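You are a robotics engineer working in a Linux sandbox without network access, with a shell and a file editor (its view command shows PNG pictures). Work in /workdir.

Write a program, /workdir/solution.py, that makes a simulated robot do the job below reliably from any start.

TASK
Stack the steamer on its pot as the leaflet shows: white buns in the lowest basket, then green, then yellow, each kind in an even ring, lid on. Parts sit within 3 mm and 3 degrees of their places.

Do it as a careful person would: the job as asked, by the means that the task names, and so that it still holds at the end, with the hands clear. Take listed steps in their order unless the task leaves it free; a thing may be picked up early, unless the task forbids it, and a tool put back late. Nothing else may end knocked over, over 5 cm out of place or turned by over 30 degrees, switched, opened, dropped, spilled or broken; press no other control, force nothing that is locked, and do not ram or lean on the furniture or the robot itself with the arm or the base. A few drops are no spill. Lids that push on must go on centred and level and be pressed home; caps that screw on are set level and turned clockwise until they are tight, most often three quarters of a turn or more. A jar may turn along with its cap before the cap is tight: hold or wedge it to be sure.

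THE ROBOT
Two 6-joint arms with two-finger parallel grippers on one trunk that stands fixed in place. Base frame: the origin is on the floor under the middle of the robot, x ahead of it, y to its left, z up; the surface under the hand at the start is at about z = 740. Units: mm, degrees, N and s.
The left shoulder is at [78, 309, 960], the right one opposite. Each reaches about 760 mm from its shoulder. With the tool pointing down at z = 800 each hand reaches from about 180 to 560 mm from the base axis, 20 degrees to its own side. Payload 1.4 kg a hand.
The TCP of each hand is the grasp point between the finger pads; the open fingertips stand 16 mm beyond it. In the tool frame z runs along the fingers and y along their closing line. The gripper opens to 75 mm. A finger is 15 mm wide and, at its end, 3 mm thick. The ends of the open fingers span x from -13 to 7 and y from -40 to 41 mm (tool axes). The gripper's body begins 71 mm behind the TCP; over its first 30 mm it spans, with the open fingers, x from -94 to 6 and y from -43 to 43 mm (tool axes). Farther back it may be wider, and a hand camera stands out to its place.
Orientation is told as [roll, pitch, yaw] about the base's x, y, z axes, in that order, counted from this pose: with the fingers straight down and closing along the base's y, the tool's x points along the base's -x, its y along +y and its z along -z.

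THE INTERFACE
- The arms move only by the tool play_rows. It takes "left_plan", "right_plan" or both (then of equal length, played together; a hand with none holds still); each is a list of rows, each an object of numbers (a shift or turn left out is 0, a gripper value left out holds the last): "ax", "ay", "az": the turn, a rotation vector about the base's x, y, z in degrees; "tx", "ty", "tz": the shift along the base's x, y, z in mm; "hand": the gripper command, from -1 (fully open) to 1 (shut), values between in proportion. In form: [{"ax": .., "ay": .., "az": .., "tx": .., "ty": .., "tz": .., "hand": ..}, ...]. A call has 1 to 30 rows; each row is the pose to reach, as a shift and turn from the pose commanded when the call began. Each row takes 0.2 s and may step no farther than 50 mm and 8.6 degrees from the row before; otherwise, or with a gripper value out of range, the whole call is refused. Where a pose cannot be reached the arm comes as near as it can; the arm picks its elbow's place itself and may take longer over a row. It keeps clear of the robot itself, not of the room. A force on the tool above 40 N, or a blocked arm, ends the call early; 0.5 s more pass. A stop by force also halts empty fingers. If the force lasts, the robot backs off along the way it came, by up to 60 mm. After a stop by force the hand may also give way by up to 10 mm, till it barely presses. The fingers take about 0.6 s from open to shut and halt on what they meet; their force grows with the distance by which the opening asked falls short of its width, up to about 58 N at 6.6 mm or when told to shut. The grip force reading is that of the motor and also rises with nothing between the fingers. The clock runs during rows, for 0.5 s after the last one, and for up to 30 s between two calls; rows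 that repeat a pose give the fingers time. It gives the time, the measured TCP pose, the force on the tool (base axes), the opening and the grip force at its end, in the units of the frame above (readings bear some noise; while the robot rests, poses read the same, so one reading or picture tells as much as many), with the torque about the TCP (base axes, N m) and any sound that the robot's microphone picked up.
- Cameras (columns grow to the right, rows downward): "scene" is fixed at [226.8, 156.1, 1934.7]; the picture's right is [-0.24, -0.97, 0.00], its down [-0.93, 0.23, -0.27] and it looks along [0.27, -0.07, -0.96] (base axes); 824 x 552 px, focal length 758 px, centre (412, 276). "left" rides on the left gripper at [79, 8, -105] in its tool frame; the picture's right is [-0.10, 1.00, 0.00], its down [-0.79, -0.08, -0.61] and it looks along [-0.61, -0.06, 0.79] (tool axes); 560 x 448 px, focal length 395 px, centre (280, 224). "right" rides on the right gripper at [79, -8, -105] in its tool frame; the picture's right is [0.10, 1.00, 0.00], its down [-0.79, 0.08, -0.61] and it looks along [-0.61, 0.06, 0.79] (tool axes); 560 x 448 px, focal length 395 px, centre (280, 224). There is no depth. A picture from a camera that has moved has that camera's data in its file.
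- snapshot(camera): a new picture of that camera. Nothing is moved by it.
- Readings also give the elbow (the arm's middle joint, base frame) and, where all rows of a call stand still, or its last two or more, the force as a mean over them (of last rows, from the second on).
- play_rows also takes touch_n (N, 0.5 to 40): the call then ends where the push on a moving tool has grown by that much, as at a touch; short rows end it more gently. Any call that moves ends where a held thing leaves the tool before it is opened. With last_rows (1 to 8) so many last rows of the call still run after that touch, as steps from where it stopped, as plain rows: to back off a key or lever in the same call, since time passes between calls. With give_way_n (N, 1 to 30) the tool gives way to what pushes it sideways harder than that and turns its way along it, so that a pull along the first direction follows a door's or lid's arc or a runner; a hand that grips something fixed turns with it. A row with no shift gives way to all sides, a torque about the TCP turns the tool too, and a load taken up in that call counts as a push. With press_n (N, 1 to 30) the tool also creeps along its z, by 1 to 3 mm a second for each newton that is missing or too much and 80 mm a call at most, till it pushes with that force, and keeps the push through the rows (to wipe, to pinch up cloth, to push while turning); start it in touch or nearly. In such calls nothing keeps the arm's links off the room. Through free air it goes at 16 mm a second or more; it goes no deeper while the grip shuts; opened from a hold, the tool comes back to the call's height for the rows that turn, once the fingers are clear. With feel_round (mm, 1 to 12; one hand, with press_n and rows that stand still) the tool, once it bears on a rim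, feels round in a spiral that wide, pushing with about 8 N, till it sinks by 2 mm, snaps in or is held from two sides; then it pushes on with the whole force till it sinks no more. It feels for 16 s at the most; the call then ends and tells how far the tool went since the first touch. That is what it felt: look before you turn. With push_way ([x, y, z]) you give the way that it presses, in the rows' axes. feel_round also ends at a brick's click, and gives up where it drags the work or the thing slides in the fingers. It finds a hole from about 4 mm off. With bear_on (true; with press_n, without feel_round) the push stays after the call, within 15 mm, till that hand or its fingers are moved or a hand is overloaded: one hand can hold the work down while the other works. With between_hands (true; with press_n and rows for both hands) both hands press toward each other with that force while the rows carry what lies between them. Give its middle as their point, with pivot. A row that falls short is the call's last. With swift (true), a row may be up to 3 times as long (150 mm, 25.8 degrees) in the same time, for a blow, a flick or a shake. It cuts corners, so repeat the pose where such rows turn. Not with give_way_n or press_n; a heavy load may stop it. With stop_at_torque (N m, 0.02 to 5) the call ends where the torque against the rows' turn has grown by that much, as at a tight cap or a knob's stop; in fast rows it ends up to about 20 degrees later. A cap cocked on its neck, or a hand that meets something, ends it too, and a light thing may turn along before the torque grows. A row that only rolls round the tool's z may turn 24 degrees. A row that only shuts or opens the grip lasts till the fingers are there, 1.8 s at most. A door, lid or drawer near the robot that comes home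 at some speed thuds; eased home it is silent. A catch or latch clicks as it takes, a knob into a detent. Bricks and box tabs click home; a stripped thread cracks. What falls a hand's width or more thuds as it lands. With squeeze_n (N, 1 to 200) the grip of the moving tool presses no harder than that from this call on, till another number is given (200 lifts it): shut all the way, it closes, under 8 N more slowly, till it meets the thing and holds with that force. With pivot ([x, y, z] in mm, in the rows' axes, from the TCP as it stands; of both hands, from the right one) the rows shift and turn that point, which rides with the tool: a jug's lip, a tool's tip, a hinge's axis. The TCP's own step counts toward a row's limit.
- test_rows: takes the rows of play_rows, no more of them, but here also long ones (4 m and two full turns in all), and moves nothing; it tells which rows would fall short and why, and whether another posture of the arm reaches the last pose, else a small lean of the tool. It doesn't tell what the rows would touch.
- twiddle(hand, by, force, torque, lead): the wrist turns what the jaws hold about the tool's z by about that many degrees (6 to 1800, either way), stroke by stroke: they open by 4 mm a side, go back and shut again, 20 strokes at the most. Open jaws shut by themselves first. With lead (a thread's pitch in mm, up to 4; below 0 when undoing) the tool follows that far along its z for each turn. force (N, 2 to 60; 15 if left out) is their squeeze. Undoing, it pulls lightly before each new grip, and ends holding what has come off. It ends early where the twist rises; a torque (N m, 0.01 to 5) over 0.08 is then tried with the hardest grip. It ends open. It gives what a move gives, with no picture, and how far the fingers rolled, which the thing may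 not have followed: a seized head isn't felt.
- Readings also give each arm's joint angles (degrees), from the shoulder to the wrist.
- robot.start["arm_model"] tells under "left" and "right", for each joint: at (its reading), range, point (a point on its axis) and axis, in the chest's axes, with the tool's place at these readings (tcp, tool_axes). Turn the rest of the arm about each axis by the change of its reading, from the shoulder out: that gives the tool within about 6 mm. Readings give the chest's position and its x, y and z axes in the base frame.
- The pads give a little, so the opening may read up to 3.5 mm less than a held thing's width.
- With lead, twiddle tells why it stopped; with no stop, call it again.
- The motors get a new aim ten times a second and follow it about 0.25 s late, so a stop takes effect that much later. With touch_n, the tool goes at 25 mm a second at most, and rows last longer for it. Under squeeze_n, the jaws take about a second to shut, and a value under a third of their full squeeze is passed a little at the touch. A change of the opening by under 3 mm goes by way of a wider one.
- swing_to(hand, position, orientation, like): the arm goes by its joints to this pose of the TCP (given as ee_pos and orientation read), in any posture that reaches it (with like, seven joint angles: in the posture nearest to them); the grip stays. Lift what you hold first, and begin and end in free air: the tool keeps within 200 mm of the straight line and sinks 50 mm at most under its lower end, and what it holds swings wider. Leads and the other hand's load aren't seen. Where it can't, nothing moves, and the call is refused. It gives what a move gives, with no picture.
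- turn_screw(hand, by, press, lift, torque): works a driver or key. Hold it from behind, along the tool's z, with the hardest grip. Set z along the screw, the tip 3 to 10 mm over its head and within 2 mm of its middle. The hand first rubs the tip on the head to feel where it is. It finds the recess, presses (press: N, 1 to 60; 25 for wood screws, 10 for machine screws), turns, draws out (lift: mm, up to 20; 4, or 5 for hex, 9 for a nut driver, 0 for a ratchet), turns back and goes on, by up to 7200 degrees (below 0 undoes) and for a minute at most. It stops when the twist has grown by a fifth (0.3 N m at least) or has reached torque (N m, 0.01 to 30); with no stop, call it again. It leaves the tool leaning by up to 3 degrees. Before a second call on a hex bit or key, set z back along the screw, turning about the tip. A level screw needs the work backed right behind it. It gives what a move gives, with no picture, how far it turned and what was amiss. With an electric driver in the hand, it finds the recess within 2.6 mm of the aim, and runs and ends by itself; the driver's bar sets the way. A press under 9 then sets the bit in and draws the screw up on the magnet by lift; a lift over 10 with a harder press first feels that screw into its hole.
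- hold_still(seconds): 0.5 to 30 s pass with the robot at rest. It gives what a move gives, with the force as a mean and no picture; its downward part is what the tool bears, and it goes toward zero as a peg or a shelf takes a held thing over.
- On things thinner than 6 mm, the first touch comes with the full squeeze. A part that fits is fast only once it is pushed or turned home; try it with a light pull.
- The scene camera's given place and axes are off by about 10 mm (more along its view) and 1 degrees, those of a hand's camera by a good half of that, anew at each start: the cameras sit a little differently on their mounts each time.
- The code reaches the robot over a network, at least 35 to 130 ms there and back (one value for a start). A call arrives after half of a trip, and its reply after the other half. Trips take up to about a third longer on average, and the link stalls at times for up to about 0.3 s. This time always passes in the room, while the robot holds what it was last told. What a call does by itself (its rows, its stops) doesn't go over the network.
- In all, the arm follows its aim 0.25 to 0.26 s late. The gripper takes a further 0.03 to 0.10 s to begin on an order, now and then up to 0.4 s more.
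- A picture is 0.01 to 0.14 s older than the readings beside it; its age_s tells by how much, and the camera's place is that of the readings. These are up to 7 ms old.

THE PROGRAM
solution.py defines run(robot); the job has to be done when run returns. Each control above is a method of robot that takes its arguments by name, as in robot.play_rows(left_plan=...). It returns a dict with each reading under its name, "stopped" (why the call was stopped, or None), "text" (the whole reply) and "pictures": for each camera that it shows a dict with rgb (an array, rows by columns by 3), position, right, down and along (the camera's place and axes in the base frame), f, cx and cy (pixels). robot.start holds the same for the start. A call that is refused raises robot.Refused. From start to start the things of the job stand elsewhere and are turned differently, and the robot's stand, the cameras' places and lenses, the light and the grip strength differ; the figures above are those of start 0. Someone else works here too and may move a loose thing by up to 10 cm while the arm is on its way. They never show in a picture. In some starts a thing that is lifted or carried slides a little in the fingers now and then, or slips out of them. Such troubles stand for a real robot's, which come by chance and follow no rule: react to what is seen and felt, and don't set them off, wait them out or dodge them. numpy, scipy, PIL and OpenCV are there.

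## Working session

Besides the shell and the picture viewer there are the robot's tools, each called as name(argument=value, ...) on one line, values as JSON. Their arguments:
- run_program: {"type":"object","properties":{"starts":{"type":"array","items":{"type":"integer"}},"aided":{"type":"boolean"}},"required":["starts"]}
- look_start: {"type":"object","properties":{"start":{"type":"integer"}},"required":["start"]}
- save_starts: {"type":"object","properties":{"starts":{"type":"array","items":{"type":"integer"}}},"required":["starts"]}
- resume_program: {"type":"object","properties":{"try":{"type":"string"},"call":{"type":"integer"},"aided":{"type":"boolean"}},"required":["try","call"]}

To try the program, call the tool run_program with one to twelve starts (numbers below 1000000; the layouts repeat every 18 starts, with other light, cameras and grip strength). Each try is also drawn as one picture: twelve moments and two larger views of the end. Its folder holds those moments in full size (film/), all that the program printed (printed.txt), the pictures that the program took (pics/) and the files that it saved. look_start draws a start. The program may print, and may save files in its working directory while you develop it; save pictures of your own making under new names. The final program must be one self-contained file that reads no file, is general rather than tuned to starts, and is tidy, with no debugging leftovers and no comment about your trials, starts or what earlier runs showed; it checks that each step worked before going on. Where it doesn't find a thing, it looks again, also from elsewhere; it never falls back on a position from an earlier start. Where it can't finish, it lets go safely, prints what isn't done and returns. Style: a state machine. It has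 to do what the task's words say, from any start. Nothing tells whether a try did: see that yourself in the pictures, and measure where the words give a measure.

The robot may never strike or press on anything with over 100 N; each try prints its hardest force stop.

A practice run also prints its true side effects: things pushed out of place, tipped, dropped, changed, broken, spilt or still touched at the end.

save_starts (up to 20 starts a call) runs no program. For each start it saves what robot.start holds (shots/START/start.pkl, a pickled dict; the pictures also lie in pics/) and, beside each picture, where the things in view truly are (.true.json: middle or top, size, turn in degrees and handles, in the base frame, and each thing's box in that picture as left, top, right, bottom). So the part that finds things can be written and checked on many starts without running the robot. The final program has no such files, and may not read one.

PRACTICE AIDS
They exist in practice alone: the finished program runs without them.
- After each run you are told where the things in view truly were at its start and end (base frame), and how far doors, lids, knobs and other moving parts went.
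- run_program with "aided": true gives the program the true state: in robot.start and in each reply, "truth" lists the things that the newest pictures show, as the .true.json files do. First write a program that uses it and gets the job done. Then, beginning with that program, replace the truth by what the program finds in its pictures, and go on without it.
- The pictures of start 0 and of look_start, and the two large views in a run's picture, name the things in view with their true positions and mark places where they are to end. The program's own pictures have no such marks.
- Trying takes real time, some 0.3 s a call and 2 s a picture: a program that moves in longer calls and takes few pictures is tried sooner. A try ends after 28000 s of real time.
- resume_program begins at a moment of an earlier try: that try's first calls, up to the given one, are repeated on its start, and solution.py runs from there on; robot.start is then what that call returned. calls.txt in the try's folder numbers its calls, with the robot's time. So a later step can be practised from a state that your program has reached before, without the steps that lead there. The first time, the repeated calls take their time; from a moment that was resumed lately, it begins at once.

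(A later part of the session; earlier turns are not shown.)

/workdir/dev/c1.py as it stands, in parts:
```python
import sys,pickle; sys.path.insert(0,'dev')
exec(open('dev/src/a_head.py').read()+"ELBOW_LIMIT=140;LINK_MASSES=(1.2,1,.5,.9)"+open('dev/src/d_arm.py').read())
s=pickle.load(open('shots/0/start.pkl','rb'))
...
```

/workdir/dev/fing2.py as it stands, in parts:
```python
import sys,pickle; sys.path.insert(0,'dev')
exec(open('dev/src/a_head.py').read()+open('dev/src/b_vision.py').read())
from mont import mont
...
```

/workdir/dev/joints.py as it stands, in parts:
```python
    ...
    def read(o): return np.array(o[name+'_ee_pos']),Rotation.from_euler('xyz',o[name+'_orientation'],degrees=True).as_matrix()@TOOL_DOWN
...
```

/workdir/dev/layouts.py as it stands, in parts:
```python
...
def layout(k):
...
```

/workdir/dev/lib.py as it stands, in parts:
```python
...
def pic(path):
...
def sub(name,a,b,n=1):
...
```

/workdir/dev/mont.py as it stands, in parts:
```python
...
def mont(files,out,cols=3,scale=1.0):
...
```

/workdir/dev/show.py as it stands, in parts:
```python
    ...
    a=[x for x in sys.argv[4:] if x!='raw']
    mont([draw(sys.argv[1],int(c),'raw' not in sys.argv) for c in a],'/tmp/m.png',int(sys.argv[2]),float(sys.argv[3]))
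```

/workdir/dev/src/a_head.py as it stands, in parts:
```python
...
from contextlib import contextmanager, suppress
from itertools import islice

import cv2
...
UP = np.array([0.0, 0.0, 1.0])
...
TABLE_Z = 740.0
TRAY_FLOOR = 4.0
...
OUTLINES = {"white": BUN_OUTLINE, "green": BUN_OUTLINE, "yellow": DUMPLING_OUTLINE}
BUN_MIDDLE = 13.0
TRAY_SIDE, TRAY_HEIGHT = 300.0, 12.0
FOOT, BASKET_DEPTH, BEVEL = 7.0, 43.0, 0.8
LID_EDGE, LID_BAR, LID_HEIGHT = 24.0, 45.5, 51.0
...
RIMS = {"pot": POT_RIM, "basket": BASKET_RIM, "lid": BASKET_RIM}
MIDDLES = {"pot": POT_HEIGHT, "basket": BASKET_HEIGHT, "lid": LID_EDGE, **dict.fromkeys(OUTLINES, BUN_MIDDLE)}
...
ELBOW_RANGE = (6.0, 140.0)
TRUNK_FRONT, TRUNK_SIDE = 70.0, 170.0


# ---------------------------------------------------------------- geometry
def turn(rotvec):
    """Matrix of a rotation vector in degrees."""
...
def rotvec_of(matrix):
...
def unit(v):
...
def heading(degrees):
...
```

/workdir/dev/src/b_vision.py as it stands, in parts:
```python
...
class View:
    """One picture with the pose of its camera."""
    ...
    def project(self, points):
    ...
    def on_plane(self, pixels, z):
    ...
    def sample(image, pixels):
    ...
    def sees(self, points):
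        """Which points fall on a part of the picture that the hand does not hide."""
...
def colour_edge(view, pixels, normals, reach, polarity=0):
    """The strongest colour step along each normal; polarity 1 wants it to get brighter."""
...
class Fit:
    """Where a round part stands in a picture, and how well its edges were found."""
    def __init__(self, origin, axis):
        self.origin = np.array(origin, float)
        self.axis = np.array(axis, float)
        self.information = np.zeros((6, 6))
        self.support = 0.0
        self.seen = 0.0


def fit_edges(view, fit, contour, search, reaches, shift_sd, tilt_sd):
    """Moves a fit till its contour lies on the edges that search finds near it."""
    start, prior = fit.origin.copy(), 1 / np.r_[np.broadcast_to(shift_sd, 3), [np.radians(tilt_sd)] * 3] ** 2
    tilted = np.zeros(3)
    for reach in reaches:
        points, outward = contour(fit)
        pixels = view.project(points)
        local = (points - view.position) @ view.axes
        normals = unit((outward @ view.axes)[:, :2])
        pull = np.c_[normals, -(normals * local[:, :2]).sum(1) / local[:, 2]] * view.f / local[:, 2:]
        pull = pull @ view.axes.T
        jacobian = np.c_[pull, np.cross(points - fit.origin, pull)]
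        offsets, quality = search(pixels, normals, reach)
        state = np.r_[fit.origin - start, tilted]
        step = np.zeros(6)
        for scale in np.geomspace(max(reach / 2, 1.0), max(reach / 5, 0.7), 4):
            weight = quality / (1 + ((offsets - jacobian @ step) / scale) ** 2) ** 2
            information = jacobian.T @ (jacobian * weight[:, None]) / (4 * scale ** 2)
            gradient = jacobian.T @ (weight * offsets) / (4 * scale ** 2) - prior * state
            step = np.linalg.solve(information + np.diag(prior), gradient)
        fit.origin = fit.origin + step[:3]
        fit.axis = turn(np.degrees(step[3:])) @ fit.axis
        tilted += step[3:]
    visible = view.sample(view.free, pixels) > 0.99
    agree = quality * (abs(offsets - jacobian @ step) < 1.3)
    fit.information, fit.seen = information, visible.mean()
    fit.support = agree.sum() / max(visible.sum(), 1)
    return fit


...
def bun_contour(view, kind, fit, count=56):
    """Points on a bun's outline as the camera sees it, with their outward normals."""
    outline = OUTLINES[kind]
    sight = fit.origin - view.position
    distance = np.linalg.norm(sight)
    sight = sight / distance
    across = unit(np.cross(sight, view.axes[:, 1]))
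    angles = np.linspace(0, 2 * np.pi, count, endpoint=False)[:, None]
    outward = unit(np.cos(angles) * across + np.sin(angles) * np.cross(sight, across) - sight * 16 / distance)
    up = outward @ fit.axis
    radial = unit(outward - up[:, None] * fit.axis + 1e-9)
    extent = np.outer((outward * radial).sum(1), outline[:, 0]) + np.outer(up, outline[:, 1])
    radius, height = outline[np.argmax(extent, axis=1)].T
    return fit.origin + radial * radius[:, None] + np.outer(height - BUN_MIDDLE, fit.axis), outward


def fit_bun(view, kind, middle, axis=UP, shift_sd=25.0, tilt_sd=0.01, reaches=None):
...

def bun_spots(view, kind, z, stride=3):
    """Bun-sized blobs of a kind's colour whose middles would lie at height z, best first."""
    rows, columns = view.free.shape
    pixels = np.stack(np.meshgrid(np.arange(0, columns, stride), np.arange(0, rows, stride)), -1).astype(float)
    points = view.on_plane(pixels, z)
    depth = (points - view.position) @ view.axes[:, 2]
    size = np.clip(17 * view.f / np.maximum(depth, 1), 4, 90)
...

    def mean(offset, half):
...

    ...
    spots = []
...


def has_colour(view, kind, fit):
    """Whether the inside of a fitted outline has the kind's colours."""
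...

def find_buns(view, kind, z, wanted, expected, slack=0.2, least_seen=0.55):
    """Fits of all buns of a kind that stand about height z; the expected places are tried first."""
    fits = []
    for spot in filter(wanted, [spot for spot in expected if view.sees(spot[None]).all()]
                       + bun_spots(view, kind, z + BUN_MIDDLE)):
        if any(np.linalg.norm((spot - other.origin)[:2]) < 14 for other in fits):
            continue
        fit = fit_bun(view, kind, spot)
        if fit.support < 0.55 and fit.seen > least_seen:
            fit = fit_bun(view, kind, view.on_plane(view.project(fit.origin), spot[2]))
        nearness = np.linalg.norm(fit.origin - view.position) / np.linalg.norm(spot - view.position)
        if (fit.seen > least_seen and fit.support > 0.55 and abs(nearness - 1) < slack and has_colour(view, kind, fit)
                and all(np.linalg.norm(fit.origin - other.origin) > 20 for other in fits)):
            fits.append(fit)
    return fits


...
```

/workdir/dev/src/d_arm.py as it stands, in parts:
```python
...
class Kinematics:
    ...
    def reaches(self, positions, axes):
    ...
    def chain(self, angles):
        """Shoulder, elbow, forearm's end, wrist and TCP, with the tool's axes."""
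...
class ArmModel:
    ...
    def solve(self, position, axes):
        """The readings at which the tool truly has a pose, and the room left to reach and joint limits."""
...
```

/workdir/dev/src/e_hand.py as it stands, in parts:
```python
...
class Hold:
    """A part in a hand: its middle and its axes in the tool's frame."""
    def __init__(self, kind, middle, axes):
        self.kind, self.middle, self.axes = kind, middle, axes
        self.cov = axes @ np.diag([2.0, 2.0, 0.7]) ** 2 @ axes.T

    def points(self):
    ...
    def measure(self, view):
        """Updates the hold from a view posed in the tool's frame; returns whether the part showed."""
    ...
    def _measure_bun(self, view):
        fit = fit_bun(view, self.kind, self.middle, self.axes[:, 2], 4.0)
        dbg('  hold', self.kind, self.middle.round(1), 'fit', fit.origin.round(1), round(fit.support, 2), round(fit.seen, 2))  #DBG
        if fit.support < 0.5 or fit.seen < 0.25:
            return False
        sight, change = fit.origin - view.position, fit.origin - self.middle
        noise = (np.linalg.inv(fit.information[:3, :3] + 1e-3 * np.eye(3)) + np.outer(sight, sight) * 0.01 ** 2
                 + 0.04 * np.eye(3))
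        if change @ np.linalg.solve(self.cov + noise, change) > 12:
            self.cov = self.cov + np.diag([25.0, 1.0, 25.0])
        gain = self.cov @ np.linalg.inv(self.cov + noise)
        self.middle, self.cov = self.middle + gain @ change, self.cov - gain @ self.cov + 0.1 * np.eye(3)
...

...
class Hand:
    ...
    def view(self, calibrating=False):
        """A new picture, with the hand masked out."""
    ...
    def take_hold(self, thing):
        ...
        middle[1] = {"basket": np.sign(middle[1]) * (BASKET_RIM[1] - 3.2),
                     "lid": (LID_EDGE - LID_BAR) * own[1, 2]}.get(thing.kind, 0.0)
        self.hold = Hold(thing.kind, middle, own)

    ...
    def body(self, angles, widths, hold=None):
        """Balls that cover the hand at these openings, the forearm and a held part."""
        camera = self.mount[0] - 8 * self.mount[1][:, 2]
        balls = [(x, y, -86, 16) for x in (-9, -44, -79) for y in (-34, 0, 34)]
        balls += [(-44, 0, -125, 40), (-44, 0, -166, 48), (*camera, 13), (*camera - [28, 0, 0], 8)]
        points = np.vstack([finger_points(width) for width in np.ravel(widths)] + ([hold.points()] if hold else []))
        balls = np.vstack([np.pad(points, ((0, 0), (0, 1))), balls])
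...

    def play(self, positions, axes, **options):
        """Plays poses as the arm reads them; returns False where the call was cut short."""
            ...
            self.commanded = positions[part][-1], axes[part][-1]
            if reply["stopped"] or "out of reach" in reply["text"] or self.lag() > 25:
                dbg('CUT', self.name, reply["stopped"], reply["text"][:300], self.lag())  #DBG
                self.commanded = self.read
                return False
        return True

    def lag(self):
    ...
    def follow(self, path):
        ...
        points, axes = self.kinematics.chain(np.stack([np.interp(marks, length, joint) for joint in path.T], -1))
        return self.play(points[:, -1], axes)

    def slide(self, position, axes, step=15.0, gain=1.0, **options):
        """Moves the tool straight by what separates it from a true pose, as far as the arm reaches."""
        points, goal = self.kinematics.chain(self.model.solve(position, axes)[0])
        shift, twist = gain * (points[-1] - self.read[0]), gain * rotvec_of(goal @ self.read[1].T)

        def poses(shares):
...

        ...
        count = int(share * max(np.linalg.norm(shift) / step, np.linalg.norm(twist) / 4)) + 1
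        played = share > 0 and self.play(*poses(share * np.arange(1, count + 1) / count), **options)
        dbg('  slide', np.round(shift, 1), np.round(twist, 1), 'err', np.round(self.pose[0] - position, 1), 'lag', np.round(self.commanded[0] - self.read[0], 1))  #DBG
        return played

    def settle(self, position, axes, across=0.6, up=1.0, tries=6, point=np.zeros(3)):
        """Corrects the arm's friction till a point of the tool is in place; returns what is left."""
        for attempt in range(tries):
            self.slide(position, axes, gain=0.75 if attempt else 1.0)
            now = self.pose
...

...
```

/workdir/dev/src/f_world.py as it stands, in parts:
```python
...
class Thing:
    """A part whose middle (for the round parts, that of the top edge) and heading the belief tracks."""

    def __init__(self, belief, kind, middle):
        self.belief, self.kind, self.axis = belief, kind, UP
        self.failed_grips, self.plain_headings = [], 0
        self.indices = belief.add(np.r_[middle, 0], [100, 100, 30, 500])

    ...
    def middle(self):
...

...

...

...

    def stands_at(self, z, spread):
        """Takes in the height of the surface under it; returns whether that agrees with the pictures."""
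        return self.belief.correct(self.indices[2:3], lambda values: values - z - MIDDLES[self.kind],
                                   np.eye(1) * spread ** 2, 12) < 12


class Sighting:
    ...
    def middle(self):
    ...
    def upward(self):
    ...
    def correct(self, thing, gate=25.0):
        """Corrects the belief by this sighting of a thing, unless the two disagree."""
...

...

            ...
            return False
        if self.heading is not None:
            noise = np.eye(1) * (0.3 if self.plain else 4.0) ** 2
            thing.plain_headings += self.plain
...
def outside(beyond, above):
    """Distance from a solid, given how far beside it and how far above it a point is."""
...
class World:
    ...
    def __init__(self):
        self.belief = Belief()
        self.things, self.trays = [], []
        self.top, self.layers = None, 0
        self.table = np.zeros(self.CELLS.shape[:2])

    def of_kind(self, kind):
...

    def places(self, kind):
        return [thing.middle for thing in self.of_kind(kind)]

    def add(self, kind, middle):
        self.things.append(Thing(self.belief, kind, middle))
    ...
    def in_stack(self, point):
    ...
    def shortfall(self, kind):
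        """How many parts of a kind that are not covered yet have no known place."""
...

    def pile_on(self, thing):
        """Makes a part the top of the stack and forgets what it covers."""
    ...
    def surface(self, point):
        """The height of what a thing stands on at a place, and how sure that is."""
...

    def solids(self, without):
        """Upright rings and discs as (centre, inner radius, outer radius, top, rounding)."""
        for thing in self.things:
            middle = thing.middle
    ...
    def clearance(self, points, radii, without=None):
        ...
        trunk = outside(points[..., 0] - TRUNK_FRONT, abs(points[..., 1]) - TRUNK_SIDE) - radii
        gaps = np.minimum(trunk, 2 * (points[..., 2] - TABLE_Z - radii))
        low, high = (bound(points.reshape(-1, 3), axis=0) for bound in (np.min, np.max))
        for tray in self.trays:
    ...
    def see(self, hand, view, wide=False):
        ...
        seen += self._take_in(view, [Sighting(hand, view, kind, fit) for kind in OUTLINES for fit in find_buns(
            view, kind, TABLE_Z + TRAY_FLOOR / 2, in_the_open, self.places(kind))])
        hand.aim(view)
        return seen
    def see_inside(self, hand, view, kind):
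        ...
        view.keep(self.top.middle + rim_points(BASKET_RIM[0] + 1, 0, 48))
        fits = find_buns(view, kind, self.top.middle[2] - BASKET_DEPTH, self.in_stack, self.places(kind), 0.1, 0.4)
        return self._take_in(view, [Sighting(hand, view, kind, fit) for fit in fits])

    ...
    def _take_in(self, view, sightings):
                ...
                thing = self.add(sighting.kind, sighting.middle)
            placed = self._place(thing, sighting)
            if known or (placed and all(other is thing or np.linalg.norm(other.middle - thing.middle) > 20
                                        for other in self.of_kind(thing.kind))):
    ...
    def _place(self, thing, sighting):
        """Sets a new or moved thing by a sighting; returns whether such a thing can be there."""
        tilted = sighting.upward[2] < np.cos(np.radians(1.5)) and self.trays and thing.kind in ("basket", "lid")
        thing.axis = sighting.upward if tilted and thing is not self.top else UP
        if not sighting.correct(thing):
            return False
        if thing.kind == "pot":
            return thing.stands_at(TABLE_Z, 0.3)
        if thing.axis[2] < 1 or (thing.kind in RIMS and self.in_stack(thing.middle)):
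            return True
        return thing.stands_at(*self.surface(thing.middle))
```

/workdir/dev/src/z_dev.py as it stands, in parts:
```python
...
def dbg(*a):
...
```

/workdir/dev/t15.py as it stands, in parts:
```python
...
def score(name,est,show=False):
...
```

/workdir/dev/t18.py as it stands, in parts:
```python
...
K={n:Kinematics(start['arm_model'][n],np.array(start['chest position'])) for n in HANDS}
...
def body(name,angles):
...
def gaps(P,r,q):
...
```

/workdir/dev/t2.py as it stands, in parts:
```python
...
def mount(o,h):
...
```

```bash
cd /workdir; cat > dev/t20.py <<'EOF'
exec(open('/workdir/dev/t18.py').read().split("PB=np.array")[0])
q=[165,858,820,445]
r,names=body('left',bound[0][1])[1:]
def own(n,a):
    P=body(n,a)[0][:-3]; L=K[n].chain(a)[0]; u=L[1]-L[0]; s=np.clip((P-L[0])@u/(u@u),0,1); d=np.linalg.norm(P-L[0]-s[:,None]*u,axis=1)-r[:-3]
    b=outside(np.hypot(*(P-K[n].base)[:,:2].T),P[:,2]-960)-r[:-3]
    o=K['left' if n=='right' else 'right'].base; c=outside(np.hypot(*(P-o)[:,:2].T),P[:,2]-960)-r[:-3]
    return names[d.argmin()],d.min().round(),names[b.argmin()],b.min().round(),P[b.argmin()].round(),c.min().round(),a.round()
for n,a,s in bound:
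    if gaps(body(n,a)[0],r,q).min()>8: print('bound',*own(n,a))
F=[own(n,a) for n,a in free]
for x in sorted(F,key=lambda x:min(x[1],x[3]))[:10]: print('free',*x)
print(sorted(x[5] for x in F)[:5])
for name,p,axes,angles,o,st in out:
    if 'other arm' in o['text']: print(o['text'],own(name,angles))
EOF
python3 dev/t20.py
```

```text
[ 60.1 299.9 960.1] [264.  252.3  74.1] [ 43.9  -0.  166.3] [[-171.   -86.     6.   -72.2  -86.  -116. ]
 [ 146.   116.   140.    99.8   86.   116. ]] 20.0124960961895
bound wrist 235.0 finger 266.0 [207.  78. 856.] 305.0 [-57.  27. 101.  50.   5.  60.]
bound finger 49.0 finger 69.0 [126. 279. 967.] 456.0 [-20. -32. 128.  82. -22. -82.]
bound cam 40.0 cam 54.0 [128. 312. 978.] 453.0 [-29. -39. 132.  62.  12.  21.]
bound cam 43.0 cam 62.0 [136. 284. 978.] 562.0 [  0. -13. 127.  60.  -2. -11.]
bound finger 48.0 finger 63.0 [114. 332. 965.] 503.0 [ -7. -38. 132.  80. -31. -66.]
bound finger 59.0 finger 77.0 [129. 335. 952.] 590.0 [ 49. -35. 134.  76.  10. -79.]
bound finger 53.0 finger 69.0 [ 115. -341.  956.] 643.0 [-69. -37. 133.  80. -40. -82.]
bound cam 44.0 cam 62.0 [ 130. -275.  988.] 425.0 [ 41. -17. 126.  63.  -2.  -9.]
bound cam 42.0 cam 50.0 [  75. -245.  997.] 528.0 [ 14. -52. 129.  78.  26.  41.]
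bound cam 44.0 cam 63.0 [ 122. -352.  972.] 630.0 [-27. -12. 127.  59.  -8.  -8.]
bound cam 42.0 cam 60.0 [ 111. -310. 1018.] 548.0 [ -1. -36. 123.  68.  -9.  -4.]
free cam 43.0 cam 53.0 [ 83. 236. 980.] 519.0 [-17. -50. 130.  88. -40. -64.]
free cam 44.0 cam 77.0 [  99.  279. 1044.] 528.0 [ -6. -30. 119.  78.   5.  -9.]
free cam 44.0 cam 72.0 [ 110.  336. 1026.] 517.0 [-17. -19. 127.  79.  -2.  17.]
free cam 51.0 cam 65.0 [ 126.  329. 1001.] 616.0 [ 53. -39. 126.  65. -16. -27.]
free finger 51.0 finger 67.0 [115. 285. 995.] 526.0 [ 12. -30. 123.  98.  41. 100.]
free finger 52.0 finger 72.0 [ 119. -260.  954.] 462.0 [ 34. -32. 131.  77. -16. -74.]
free cam 54.0 cam 75.0 [ 124.  245. 1000.] 449.0 [-36. -15. 121.  64.  -1.  -7.]
free finger 54.0 finger 70.0 [ 105. -247.  946.] 430.0 [ 71. -36. 134.  76.  32.  79.]
free finger 55.0 finger 72.0 [120. 278. 992.] 473.0 [-33. -37. 122.  88. -15. -62.]
free cam 56.0 finger 119.0 [173. 264. 931.] 487.0 [-19.  -8. 109.  92.   9.  -9.]
[np.float64(96.0), np.float64(106.0), np.float64(109.0), np.float64(119.0), np.float64(121.0)]
left hand would fall short: row 3 (row 3: the arm would meet the other arm; short by 106.0 mm and 12.0 degrees; no clear posture reaches the last pose from here) ('wrist', np.float64(252.0), 'cam', np.float64(502.0), array([  82., -220.,  910.]), np.float64(39.0), array([-85.,  67.,  15.,  57., -29., -29.]))
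```

```bash
cd /workdir; cat > dev/t21.py <<'EOF'
import sys; sys.path.insert(0,'/workdir/dev')
from show import *
from layouts import layout
ims=[]
for k in range(18):
    v=View(pic('shots/%d/pics/000_scene.png'%k)); T=layout(k); pot=[t for t in T if t[0]=='pot'][0]
    P=np.stack(np.broadcast_arrays(pot[1][0]+np.arange(480,-60,-2.)[:,None],pot[1][1]+np.arange(330,-330,-2.)[None],740.),-1)
    im=v.sample(v.rgb,v.project(P)).astype(np.uint8).copy()
    cv2.line(im,(0,int((480-225)/2)),(330,int((480-225)/2)),(255,0,0),1)
    for y in(-200,200): cv2.line(im,(int((330-y)/2),0),(int((330-y)/2),130),(255,0,0),1)
    cv2.putText(im,str(k),(5,20),0,0.7,(255,0,0),2); ims.append(im)
mont(ims,'/tmp/m.png',5,1.0)
EOF
python3 dev/t21.py
```

```text
(no output)
```

View /tmp/m.png

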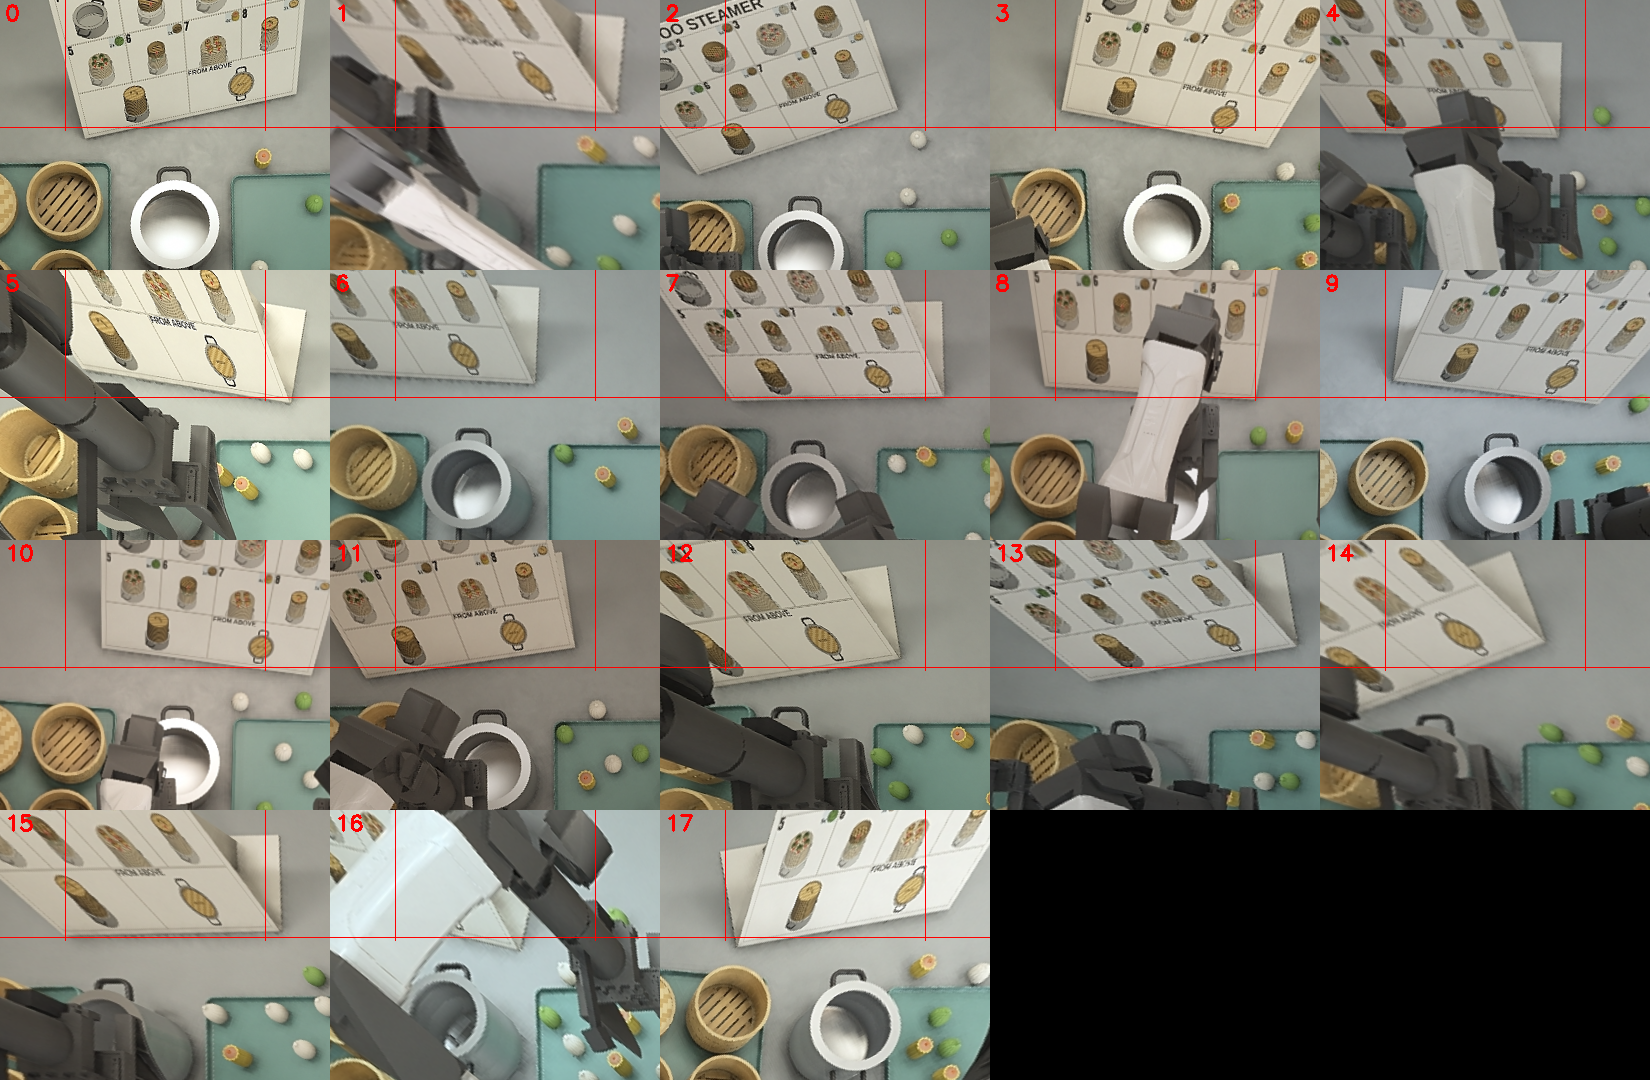

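```bash
cd /workdir; cat > dev/t22.py <<'EOF'
from t15 import *
def prior(d,k=0.0):
    H=d['V']['hold']; m=H['middle'].copy(); m[1]=k*H['axes'][1,2]; return m
for k in (-7,0,4,7): score('prior k=%g'%k,lambda d:prior(d,k))
def even_contour(view,kind,fit,count=64):
    P,N=bun_contour(view,kind,fit,240); px=view.project(P)
    L=np.r_[0,np.cumsum(np.linalg.norm(np.diff(np.vstack([px,px[:1]]),axis=0),axis=1))]
    s=np.linspace(0,L[-1],count,endpoint=False); i=np.searchsorted(L,s,side='right')-1; f=((s-L[i])/(L[i+1]-L[i]+1e-9))[:,None]
    return P[i]*(1-f)+P[(i+1)%240]*f, unit(N[i]*(1-f)+N[(i+1)%240]*f)
def held(d,m,mode,sd):
    v=d['v']; ax=d['V']['hold']['axes'][:,2]
    if mode=='old': return fit_bun(v,d['kind'],m,ax,sd)
    return fit_edges(v,Fit(m,ax),lambda f:even_contour(v,d['kind'],f),lambda p,n,r:colour_edge(v,p,n,r),(9,6,4,3),sd,0.01)
for mode in ('old','edge'):
    for d in D: d['m']=prior(d,7); d['fit']=held(d,d['m'],mode,4.0)
    S=np.array([d['fit'].support for d in D]); print(mode,'support',np.percentile(S,[0,10,25,50,75]))
    score('fit',lambda d:d['fit'].origin)
    for ps,ys,depth,lat in ((1.2,0.5,0.01,0.2),(1.2,0.5,0.03,0.2),(1.2,0.5,0.03,0.6),(1.2,1.0,0.03,0.6),(1.2,0.5,0.1,0.6),(0.8,0.5,0.02,0.6)):
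        def est(d):
            f=d['fit']; m=d['m']; A=d['V']['hold']['axes']; C=A@np.diag([ps,ps,0.7])**2@A.T; C[1,:]=C[:,1]=0; C[1,1]=ys**2
            if f.support<0.4: return m
            s=f.origin-d['v'].position; N=np.linalg.inv(f.information[:3,:3]+1e-3*np.eye(3))+np.outer(s,s)*depth**2+lat**2*np.eye(3)
            return m+C@np.linalg.solve(C+N,f.origin-m)
        score('%s %s'%(mode,(ps,ys,depth,lat)),est)
EOF
cd dev; python3 t22.py | sed 's/np.float64//g'
```

```text
Traceback (most recent call last):
  File "/workdir/dev/t22.py", line 1, in <module>
    from t15 import *
  File "/workdir/dev/t15.py", line 6, in <module>
    V=d['V']; v=View(pic(d['file']),V['grey']); v.position,v.axes=V['mount']; v.hide(*hand_hulls(V['width'])); d['v']=v
                     ~~~^^^^^^^^^^^
  File "/workdir/dev/lib.py", line 8, in pic
    j=json.load(open(path[:-4]+'.json')); j['rgb']=np.array(Image.open(path).convert('RGB')); return j
                ~~~~^^^^^^^^^^^^^^^^^^^
FileNotFoundError: [Errno 2] No such file or directory: 'runs/012_start7/pics/128_left.json'
```

```bash
cd /workdir; PYTHONPATH=dev python3 dev/t22.py | sed 's/np.float64//g'
```

```text
Traceback (most recent call last):
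  File "/workdir/dev/t22.py", line 1, in <module>
    from t15 import *
  File "/workdir/dev/t15.py", line 2, in <module>
    from show import *
  File "/workdir/dev/show.py", line 5, in <module>
    import cv2
ModuleNotFoundError: No module named 'cv2'
```

```bash
cd /workdir; echo $PYTHONPATH; python3 dev/t22.py | sed 's/np.float64//g'
```

```text
prior k=-7                   rms 1.7 max 4.3 low mean [ 0.45 -0.12 -0.65] sd [1.15 1.47 0.65] high mean [ 0.53 -0.   -0.42] sd [0.93 1.15 0.7 ] fw by kind [(0.4), (0.8), (0.4)]
prior k=0                    rms 1.52 max 4.3 low mean [ 0.45 -0.08 -0.7 ] sd [1.15 1.1  0.63] high mean [ 0.54 -0.05 -0.44] sd [0.92 0.98 0.71] fw by kind [(0.4), (0.8), (0.4)]
prior k=4                    rms 1.47 max 4.3 low mean [ 0.45 -0.06 -0.73] sd [1.15 0.99 0.61] high mean [ 0.54 -0.07 -0.45] sd [0.92 0.92 0.71] fw by kind [(0.4), (0.8), (0.4)]
prior k=7                    rms 1.46 max 4.4 low mean [ 0.45 -0.04 -0.76] sd [1.15 0.97 0.6 ] high mean [ 0.55 -0.09 -0.45] sd [0.92 0.89 0.71] fw by kind [(0.4), (0.8), (0.4)]
old support [0.18 0.43 0.49 0.64 0.73]
fit                          rms 1.9 max 4.7 low mean [ 1.29 -0.13 -1.57] sd [1.34 0.97 0.97] high mean [ 0.5  -0.09 -0.41] sd [1.35 1.06 0.82] fw by kind [(1.0), (0.7), (-0.3)]
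old (1.2, 0.5, 0.01, 0.2)    rms 1.51 max 4.4 low mean [ 0.71 -0.05 -0.88] sd [1.16 0.95 0.56] high mean [ 0.49 -0.11 -0.43] sd [0.91 0.97 0.61] fw by kind [(0.7), (0.6), (0.1)]
old (1.2, 0.5, 0.03, 0.2)    rms 1.47 max 4.3 low mean [ 0.57 -0.04 -0.75] sd [1.18 0.94 0.58] high mean [ 0.54 -0.11 -0.44] sd [0.84 0.96 0.61] fw by kind [(0.6), (0.6), (0.2)]
old (1.2, 0.5, 0.03, 0.6)    rms 1.44 max 4.4 low mean [ 0.55 -0.04 -0.76] sd [1.15 0.95 0.58] high mean [ 0.54 -0.1  -0.44] sd [0.84 0.91 0.57] fw by kind [(0.6), (0.7), (0.3)]
old (1.2, 1.0, 0.03, 0.6)    rms 1.47 max 4.4 low mean [ 0.55 -0.04 -0.76] sd [1.15 0.94 0.58] high mean [ 0.54 -0.11 -0.44] sd [0.84 0.98 0.57] fw by kind [(0.6), (0.7), (0.3)]
old (1.2, 0.5, 0.1, 0.6)     rms 1.43 max 4.4 low mean [ 0.52 -0.04 -0.73] sd [1.15 0.95 0.58] high mean [ 0.54 -0.1  -0.45] sd [0.83 0.91 0.57] fw by kind [(0.5), (0.7), (0.3)]
old (0.8, 0.5, 0.02, 0.6)    rms 1.44 max 4.4 low mean [ 0.54 -0.04 -0.77] sd [1.13 0.95 0.57] high mean [ 0.54 -0.1  -0.44] sd [0.87 0.91 0.57] fw by kind [(0.5), (0.7), (0.3)]
edge support [0.55 0.65 0.78 0.84 0.89]
fit                          rms 2.05 max 5.6 low mean [ 1.59 -0.2  -1.89] sd [1.34 0.99 1.06] high mean [ 1.05 -0.18 -0.58] sd [1.14 1.08 0.68] fw by kind [(1.3), (1.7), (0.2)]
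edge (1.2, 0.5, 0.01, 0.2)   rms 1.51 max 4.4 low mean [ 0.79 -0.08 -0.95] sd [1.16 0.96 0.57] high mean [ 0.67 -0.13 -0.48] sd [0.77 0.96 0.61] fw by kind [(0.8), (0.9), (0.2)]
edge (1.2, 0.5, 0.03, 0.2)   rms 1.46 max 4.1 low mean [ 0.58 -0.06 -0.76] sd [1.18 0.96 0.59] high mean [ 0.55 -0.12 -0.46] sd [0.8  0.96 0.6 ] fw by kind [(0.6), (0.7), (0.3)]
edge (1.2, 0.5, 0.03, 0.6)   rms 1.44 max 4.2 low mean [ 0.57 -0.06 -0.77] sd [1.15 0.96 0.58] high mean [ 0.56 -0.11 -0.46] sd [0.81 0.92 0.61] fw by kind [(0.6), (0.7), (0.3)]
edge (1.2, 1.0, 0.03, 0.6)   rms 1.47 max 4.2 low mean [ 0.57 -0.06 -0.76] sd [1.15 0.96 0.58] high mean [ 0.56 -0.13 -0.46] sd [0.82 0.98 0.61] fw by kind [(0.6), (0.7), (0.3)]
edge (1.2, 0.5, 0.1, 0.6)    rms 1.44 max 4.2 low mean [ 0.52 -0.05 -0.73] sd [1.16 0.96 0.59] high mean [ 0.52 -0.11 -0.45] sd [0.84 0.92 0.6 ] fw by kind [(0.5), (0.7), (0.3)]
edge (0.8, 0.5, 0.02, 0.6)   rms 1.45 max 4.3 low mean [ 0.56 -0.06 -0.78] sd [1.13 0.96 0.58] high mean [ 0.57 -0.11 -0.46] sd [0.84 0.92 0.61] fw by kind [(0.5), (0.8), (0.3)]
```

```bash
cd /workdir; cp -r dev/src dev/src_013; cat > /tmp/ed1.py <<'EOF'
import sys; sys.path.insert(0,'/workdir/dev')
from lib import sub
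# ---- constants
sub('a_head.py','''TRUNK_FRONT, TRUNK_SIDE = 70.0, 170.0
''','''TRUNK_FRONT, TRUNK_SIDE = 70.0, 170.0
PLATE_FRONT, PLATE_SIDE, PLATE_TOP, PLATE_THICKNESS = 165.0, 445.0, 858.0, 40.0
''')
sub('a_head.py','''BUN_MIDDLE = 13.0
''','''BUN_MIDDLE = 13.0
TIPPED_TILTS = {"white": (134.0,), "green": (134.0,), "yellow": (90.0, 158.0)}
''')
sub('a_head.py','''from itertools import islice
''','''from itertools import islice, product
''')
# ---- body
sub('e_hand.py','''        camera = self.mount[0] - 8 * self.mount[1][:, 2]
        balls = [(x, y, -86, 16) for x in (-9, -44, -79) for y in (-34, 0, 34)]
        balls += [(-44, 0, -125, 40), (-44, 0, -166, 48), (*camera, 13), (*camera - [28, 0, 0], 8)]
''','''        camera = self.mount[0] + self.mount[1] @ [0, 2, -13]
        balls = [(x, y, -86, 16) for x in (-9, -44, -79) for y in (-34, 0, 34)]
        balls += [(-44, 0, -125, 40), (-44, 0, -166, 48), (*camera, 12.5)]
        balls += [(*camera + self.mount[1] @ corner, 3) for corner in product((-8.5, 8.5), repeat=3)]
        balls += [(*camera + share * ([-44, 0, -140] - camera), 7) for share in (0.16, 0.27, 0.38, 0.49)]
''')
# ---- commanded pose
sub('e_hand.py','''            if reply["stopped"] or "out of reach" in reply["text"] or self.lag() > 25:
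                dbg('CUT', self.name, reply["stopped"], reply["text"][:300], self.lag())  #DBG
                self.commanded = self.read
                return False
        return True
''','''            if reply["stopped"] or "out of reach" in reply["text"]:
                dbg('CUT', self.name, reply["stopped"], [l for l in reply["text"].splitlines() if 'reach' in l], self.lag())  #DBG
                self.commanded = self.read
                return False
            if self.lag() > 30:
                dbg('CUT lag', self.lag())  #DBG
                return False
        return True
''')
sub('e_hand.py','''        return self.play(points[:, -1], axes)

    def slide(self, position, axes, step=15.0, gain=1.0, **options):
        """Moves the tool straight by what separates it from a true pose, as far as the arm reaches."""
''','''        if not self.play(points[:, -1], axes):
            return False
        # In free air the tool trails its command only by the joints' friction.
        lag, twist = self.commanded[0] - self.read[0], rotvec_of(self.commanded[1] @ self.read[1].T)
        self.commanded = self.read[0] + np.clip(lag, -8, 8), turn(np.clip(twist, -2, 2)) @ self.read[1]
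        return True

    def slide(self, position, axes, step=15.0, gain=1.0, rests=0, **options):
        """Moves the tool straight by what separates it from a true pose, as far as the arm reaches."""
''')
sub('e_hand.py','''        played = share > 0 and self.play(*poses(share * np.arange(1, count + 1) / count), **options)
''','''        shares = share * np.minimum(np.arange(1, count + rests + 1) / count, 1)
        played = share > 0 and self.play(*poses(shares), **options)
''')
sub('e_hand.py','''    def settle(self, position, axes, across=0.6, up=1.0, tries=6, point=np.zeros(3)):''','''    def settle(self, position, axes, across=0.6, up=1.0, tries=6, point=np.zeros(3), rests=0):''')
sub('e_hand.py','''gain=0.75 if attempt else 1.0)''','''gain=0.75 if attempt else 1.0, rests=rests)''')
# ---- held bun
sub('e_hand.py','''        self.cov = axes @ np.diag([2.0, 2.0, 0.7]) ** 2 @ axes.T
''','''        self.cov = np.diag([1.1, 0.5, 1.1]) ** 2
''')
sub('e_hand.py','''        fit = fit_bun(view, self.kind, self.middle, self.axes[:, 2], 4.0)
''','''        fit = find_held_bun(view, self.kind, self.middle, self.axes[:, 2])
''')
sub('e_hand.py','''        if fit.support < 0.5 or fit.seen < 0.25:
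            return False
        sight, change = fit.origin - view.position, fit.origin - self.middle
        noise = (np.linalg.inv(fit.information[:3, :3] + 1e-3 * np.eye(3)) + np.outer(sight, sight) * 0.01 ** 2
                 + 0.04 * np.eye(3))
        if change @ np.linalg.solve(self.cov + noise, change) > 12:
            self.cov = self.cov + np.diag([25.0, 1.0, 25.0])
''','''        if fit.support < 0.55 or fit.seen < 0.25:
            return False
        sight, change = fit.origin - view.position, fit.origin - self.middle
        noise = (np.linalg.inv(fit.information[:3, :3] + 1e-3 * np.eye(3)) + np.outer(sight, sight) * 0.025 ** 2
                 + 0.3 * np.eye(3))
        if change @ np.linalg.solve(self.cov + noise, change) > 9:
            self.cov = self.cov + np.diag([25.0, 0.5, 25.0])
''')
sub('e_hand.py''','''"lid": (LID_EDGE - LID_BAR) * own[1, 2]}.get(thing.kind, 0.0)''','''"lid": (LID_EDGE - LID_BAR) * own[1, 2]}.get(thing.kind, 6 * own[1, 2])''')
sub('b_vision.py','''    """Points on a bun's outline as the camera sees it, with their outward normals."""
''','''    """Points spread evenly over a bun's outline as the camera sees it, with their outward normals."""
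''')
sub('b_vision.py','''    angles = np.linspace(0, 2 * np.pi, count, endpoint=False)[:, None]
    outward = unit(np.cos(angles) * across''','''    angles = np.linspace(0, 2 * np.pi, 97)[:, None]
    outward = unit(np.cos(angles) * across''')
sub('b_vision.py','''    return fit.origin + radial * radius[:, None] + np.outer(height - BUN_MIDDLE, fit.axis), outward
''','''    points = radial * radius[:, None] + np.outer(height - BUN_MIDDLE, fit.axis)
    gone = np.r_[0, np.cumsum(np.linalg.norm(np.diff(np.cross(points, sight), axis=0), axis=1) + 1e-3)]
    marks = np.linspace(0, gone[-1], count, endpoint=False)
    even = np.stack([np.interp(marks, gone, column) for column in np.c_[points, outward].T], 1)
    return fit.origin + even[:, :3], unit(even[:, 3:])
''')
sub('b_vision.py','''def bun_spots(''','''def find_held_bun(view, kind, middle, axis):
    """The best fit of a held bun, in the tool's frame, where it may have slid in the pads."""
    def fitted(start):
        return fit_edges(view, Fit(start, axis), lambda fit: bun_contour(view, kind, fit),
                         lambda *line: colour_edge(view, *line), (9, 6, 4, 3), (4.0, 1.5, 4.0), 0.01)

    best = fitted(middle)
    if best.support < 0.7:
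        others = [fitted(middle + far * view.axes[:, 1]) for far in (-12, -8, -4, 4, 8)]
        best = max([best] + [fit for fit in others if fit.support > best.support + 0.15], key=lambda fit: fit.support)
    return best


def bun_spots(''')
EOF
python3 /tmp/ed1.py
cat > dev/t23.py <<'EOF'
from t15 import *
S=[]
def est(d):
    H=d['V']['hold']; m=H['middle'].copy(); m[1]=6*H['axes'][1,2]; h=Hold(d['kind'],m,H['axes']); f=find_held_bun(d['v'],d['kind'],m,H['axes'][:,2]); S.append(f.support)
    h.measure(d['v']); 
    if np.linalg.norm(h.middle-m)>1.8: print(d['run'],d['call'],d['kind'],h.middle-m,f.origin-m,f.support)
    return h.middle
score('new',est); print(np.percentile(S,[0,10,25,50]))
# slides
rng=np.random.default_rng(0); E=[]
for d in D:
    H=d['V']['hold']; f0=find_held_bun(d['v'],d['kind'],H['middle'],H['axes'][:,2])
    m=H['middle']+H['axes'][:,2]*rng.uniform(3,8); f=find_held_bun(d['v'],d['kind'],m,H['axes'][:,2]); E.append(np.linalg.norm(f.origin-f0.origin))
print(np.sort(E).round(1))
EOF
python3 dev/t23.py | sed 's/np.float64//g'
```

```text
012_start7 546 yellow [-1.63 -0.18 -1.11] [-2.42 -0.55 -0.87] 0.8620689655172413
new                          rms 1.44 max 4.3 low mean [ 0.58 -0.07 -0.79] sd [1.15 0.97 0.59] high mean [ 0.56 -0.09 -0.53] sd [0.84 0.89 0.54] fw by kind [(0.5), (0.8), (0.3)]
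[0.62 0.75 0.78 0.85]
[0.  0.  0.1 0.1 0.1 0.1 0.1 0.1 0.1 0.2 0.2 0.2 0.2 0.2 0.2 0.2 0.2 0.2 0.2 0.2 0.2 0.2 0.2 0.2 0.2 0.2 0.3 0.3 0.3 0.4 0.4 0.4 0.4 0.4 0.4 0.5 0.5 0.5 0.6 0.6 0.6 0.6 0.6 0.6 0.6 0.6 0.7 0.7 0.7
 0.7 0.8 0.9 0.9 1.  1.  1.  1.1 1.2 1.3 1.5 1.5 1.7 2.2 2.5 3.1]
```

```bash
cd /workdir; cat > /tmp/ed2.py <<'EOF'
import sys; sys.path.insert(0,'/workdir/dev')
from lib import sub
# ---- tipped buns in pictures
sub('b_vision.py','''def find_buns(view, kind, z, wanted, expected, slack=0.2, least_seen=0.55):
    """Fits of all buns of a kind that stand about height z; the expected places are tried first."""
    fits = []
    for spot in filter(wanted, [spot for spot in expected if view.sees(spot[None]).all()]
                       + bun_spots(view, kind, z + BUN_MIDDLE)):
        if any(np.linalg.norm((spot - other.origin)[:2]) < 14 for other in fits):
            continue
        fit = fit_bun(view, kind, spot)
        if fit.support < 0.55 and fit.seen > least_seen:
            fit = fit_bun(view, kind, view.on_plane(view.project(fit.origin), spot[2]))
        nearness = np.linalg.norm(fit.origin - view.position) / np.linalg.norm(spot - view.position)
        if (fit.seen > least_seen and fit.support > 0.55 and abs(nearness - 1) < slack and has_colour(view, kind, fit)
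                and all(np.linalg.norm(fit.origin - other.origin) > 20 for other in fits)):
            fits.append(fit)
    return fits
''','''def tipped_axes(kind, count):
    """The axes of a bun that has tipped over toward each of so many headings."""
    return [np.sin(tilt) * way + np.cos(tilt) * UP for tilt in np.radians(TIPPED_TILTS[kind])
            for way in heading(np.arange(count) * 360.0 / count)]


def height_of_middle(kind, axis):
    """How far the middle of a part with this axis lies over its lowest point."""
    if kind not in OUTLINES:
        return MIDDLES[kind]
    return (OUTLINES[kind] - [0, BUN_MIDDLE]).dot([np.hypot(*axis[:2]), -axis[2]]).max()


def find_buns(view, kind, z, wanted, expected, lost=False, slack=0.2, least_seen=0.55):
    """Fits of all buns of a kind on a surface at height z. Expected ones come first; a lost one may lie tipped."""
    fits = []
    for spot, axis in ([(bun.middle, bun.axis) for bun in expected if view.sees(bun.middle[None]).all()]
                       + [(spot, UP) for spot in bun_spots(view, kind, z + BUN_MIDDLE)]):
        if not wanted(spot) or any(np.linalg.norm((spot - other.origin)[:2]) < 14 for other in fits):
            continue
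        fit = fit_bun(view, kind, spot, axis)
        if fit.support < 0.55 and fit.seen > least_seen:
            start = view.on_plane(view.project(fit.origin), spot[2])
            fit = fit_bun(view, kind, start, axis)
            if lost and 0.2 < fit.support < 0.55 and has_colour(view, kind, fit):
                others = [fit_bun(view, kind, start, other) for other in tipped_axes(kind, 8)]
                fit = max([fit] + [other for other in others if other.support > 0.65], key=lambda fit: fit.support)
        nearness = np.linalg.norm(fit.origin - view.position) / np.linalg.norm(spot - view.position)
        if (fit.seen > least_seen and fit.support > 0.55 and abs(nearness - 1) < slack and has_colour(view, kind, fit)
                and all(np.linalg.norm(fit.origin - other.origin) > 20 for other in fits)):
            fits.append(fit)
    return fits


def bun_axis(views, kind, middle):
    """The axis with which a bun's outline fits some views best, an upright one being favoured."""
    def agreement(axis):
        return np.mean([fit_bun(view, kind, middle, axis, 2.5, reaches=(7, 5, 3, 3)).closeness for view in views])

    tipped = max(tipped_axes(kind, 24), key=agreement)
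    dbg('  axis', kind, 'upright', round(agreement(UP), 2), 'tipped', round(agreement(tipped), 2), tipped.round(2))  #DBG
    return tipped if agreement(tipped) > agreement(UP) + 0.04 else UP
''')
sub('b_vision.py','''        self.support = 0.0
        self.seen = 0.0
''','''        self.support = self.closeness = self.seen = 0.0
''')
sub('b_vision.py','''    agree = quality * (abs(offsets - jacobian @ step) < 1.3)
    fit.information, fit.seen = information, visible.mean()
    fit.support = agree.sum() / max(visible.sum(), 1)
''','''    miss = abs(offsets - jacobian @ step)
    fit.information, fit.seen = information, visible.mean()
    fit.support = (quality * (miss < 1.3)).sum() / max(visible.sum(), 1)
    fit.closeness = (quality / (1 + (miss / 0.8) ** 2)).sum() / max(visible.sum(), 1)
''')
# ---- world
sub('f_world.py','''    """A part whose middle (for the round parts, that of the top edge) and heading the belief tracks."""
''','''    """A part whose middle (for the round parts, that of the top edge) and heading the belief tracks.

    A bun is doubted while it may be a false find or may lie tipped.
    """
''')
sub('f_world.py','''        self.failed_grips, self.plain_headings = [], 0
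''','''        self.failed_grips, self.plain_headings, self.sightings, self.doubted = [], 0, 0, False
''')
sub('f_world.py','''        return self.belief.correct(self.indices[2:3], lambda values: values - z - MIDDLES[self.kind],
                                   np.eye(1) * spread ** 2, 12) < 12
''','''        middle = z + height_of_middle(self.kind, self.axis)
        return self.belief.correct(self.indices[2:3], lambda values: values - middle, np.eye(1) * spread ** 2, 12) < 12
''')
sub('f_world.py','''        if self.heading is not None:
            noise''','''        thing.sightings += 1
        if self.heading is not None:
            noise''')
sub('f_world.py','''        self.things, self.trays = [], []
''','''        self.things, self.trays, self.arms = [], [], []
''')
sub('f_world.py','''    def places(self, kind):
        return [thing.middle for thing in self.of_kind(kind)]

''','')
sub('f_world.py','''    def solids(self, without):
        """Upright rings and discs as (centre, inner radius, outer radius, top, rounding)."""
''','''    def by_leaflet(self, points):
        """Whether points lie where the leaflet may stand, which leans back behind the pot."""
        pots = [self.top] if self.top else self.of_kind("pot")
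        x, y, z = np.moveaxis(points - (np.r_[pots[0].middle[:2], TABLE_Z] if pots else np.inf), -1, 0)
        return (x > 150 + 0.3 * z) & (abs(y) < 360) & (z < 330)

    def solids(self, without):
        """Upright rings and discs as (centre, inner radius, outer radius, top, rounding)."""
        for centre, radius, top in self.arms:
            yield centre, -99, radius, top, 0
''')
sub('f_world.py','''        gaps = np.minimum(trunk, 2 * (points[..., 2] - TABLE_Z - radii))
''','''        plate = outside(outside(points[..., 0] - PLATE_FRONT, abs(points[..., 1]) - PLATE_SIDE),
                        abs(points[..., 2] - PLATE_TOP + PLATE_THICKNESS / 2) - PLATE_THICKNESS / 2) - radii - 12
        gaps = np.minimum(np.minimum(trunk, plate), 2 * (points[..., 2] - TABLE_Z - radii))
''')
sub('f_world.py','''            view, kind, TABLE_Z + TRAY_FLOOR / 2, in_the_open, self.places(kind))])
''','''            view, kind, TABLE_Z + TRAY_FLOOR / 2, in_the_open, self.of_kind(kind), self.lost(kind))])
''')
sub('f_world.py','''        fits = find_buns(view, kind, self.top.middle[2] - BASKET_DEPTH, self.in_stack, self.places(kind), 0.1, 0.4)
''','''        fits = find_buns(view, kind, self.top.middle[2] - BASKET_DEPTH, self.in_stack, self.of_kind(kind),
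                         self.lost(kind), 0.1, 0.4)
''')
sub('f_world.py','''    def pile_on(self, thing):''','''    def lost(self, kind):
        return kind in self.sought and self.shortfall(kind) > 0

    def pile_on(self, thing):''')
sub('f_world.py','''        self.top, self.layers = None, 0
''','''        self.top, self.layers, self.sought = None, 0, []
''')
sub('f_world.py','''            placed = self._place(thing, sighting)
''','''            thing.doubted |= thing.kind in OUTLINES and not (known and distance < 12)
            placed = self._place(thing, sighting)
''')
sub('f_world.py','''        tilted = sighting.upward[2] < np.cos(np.radians(1.5)) and self.trays and thing.kind in ("basket", "lid")
        thing.axis = sighting.upward if tilted and thing is not self.top else UP
        if not sighting.correct(thing):
            return False
        if thing.kind == "pot":
            return thing.stands_at(TABLE_Z, 0.3)
        if thing.axis[2] < 1 or (thing.kind in RIMS and self.in_stack(thing.middle)):
            return True
        return thing.stands_at(*self.surface(thing.middle))''','''        tilted = sighting.upward[2] < np.cos(np.radians(1.5)) and self.trays and thing.kind != "pot"
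        thing.axis = sighting.upward if tilted and thing is not self.top else UP
        if not sighting.correct(thing):
            return False
        if thing.kind == "pot":
            return thing.stands_at(TABLE_Z, 0.3)
        if thing.kind in RIMS and (thing.axis[2] < 1 or self.in_stack(thing.middle)):
            return True
        z, spread = self.surface(thing.middle)
        return thing.stands_at(z, spread + 1.5 * thing.doubted)''')
EOF
python3 /tmp/ed2.py; grep -n "sought" dev/src/*.py
```

```text
dev/src/f_world.py:106:        self.top, self.layers, self.sought = None, 0, []
dev/src/f_world.py:129:        return kind in self.sought and self.shortfall(kind) > 0
dev/src/h_job.py:40:        self.setbacks, self.takes, self.bun_retries, self.seat_retries, self.sought = 0, 0, 0, 0, []
dev/src/h_job.py:224:        if set(world.missing()) - set(self.sought):
dev/src/h_job.py:242:        self.sought = []
dev/src/h_job.py:448:        self.sought, self.lost_at = world.missing(), None
```

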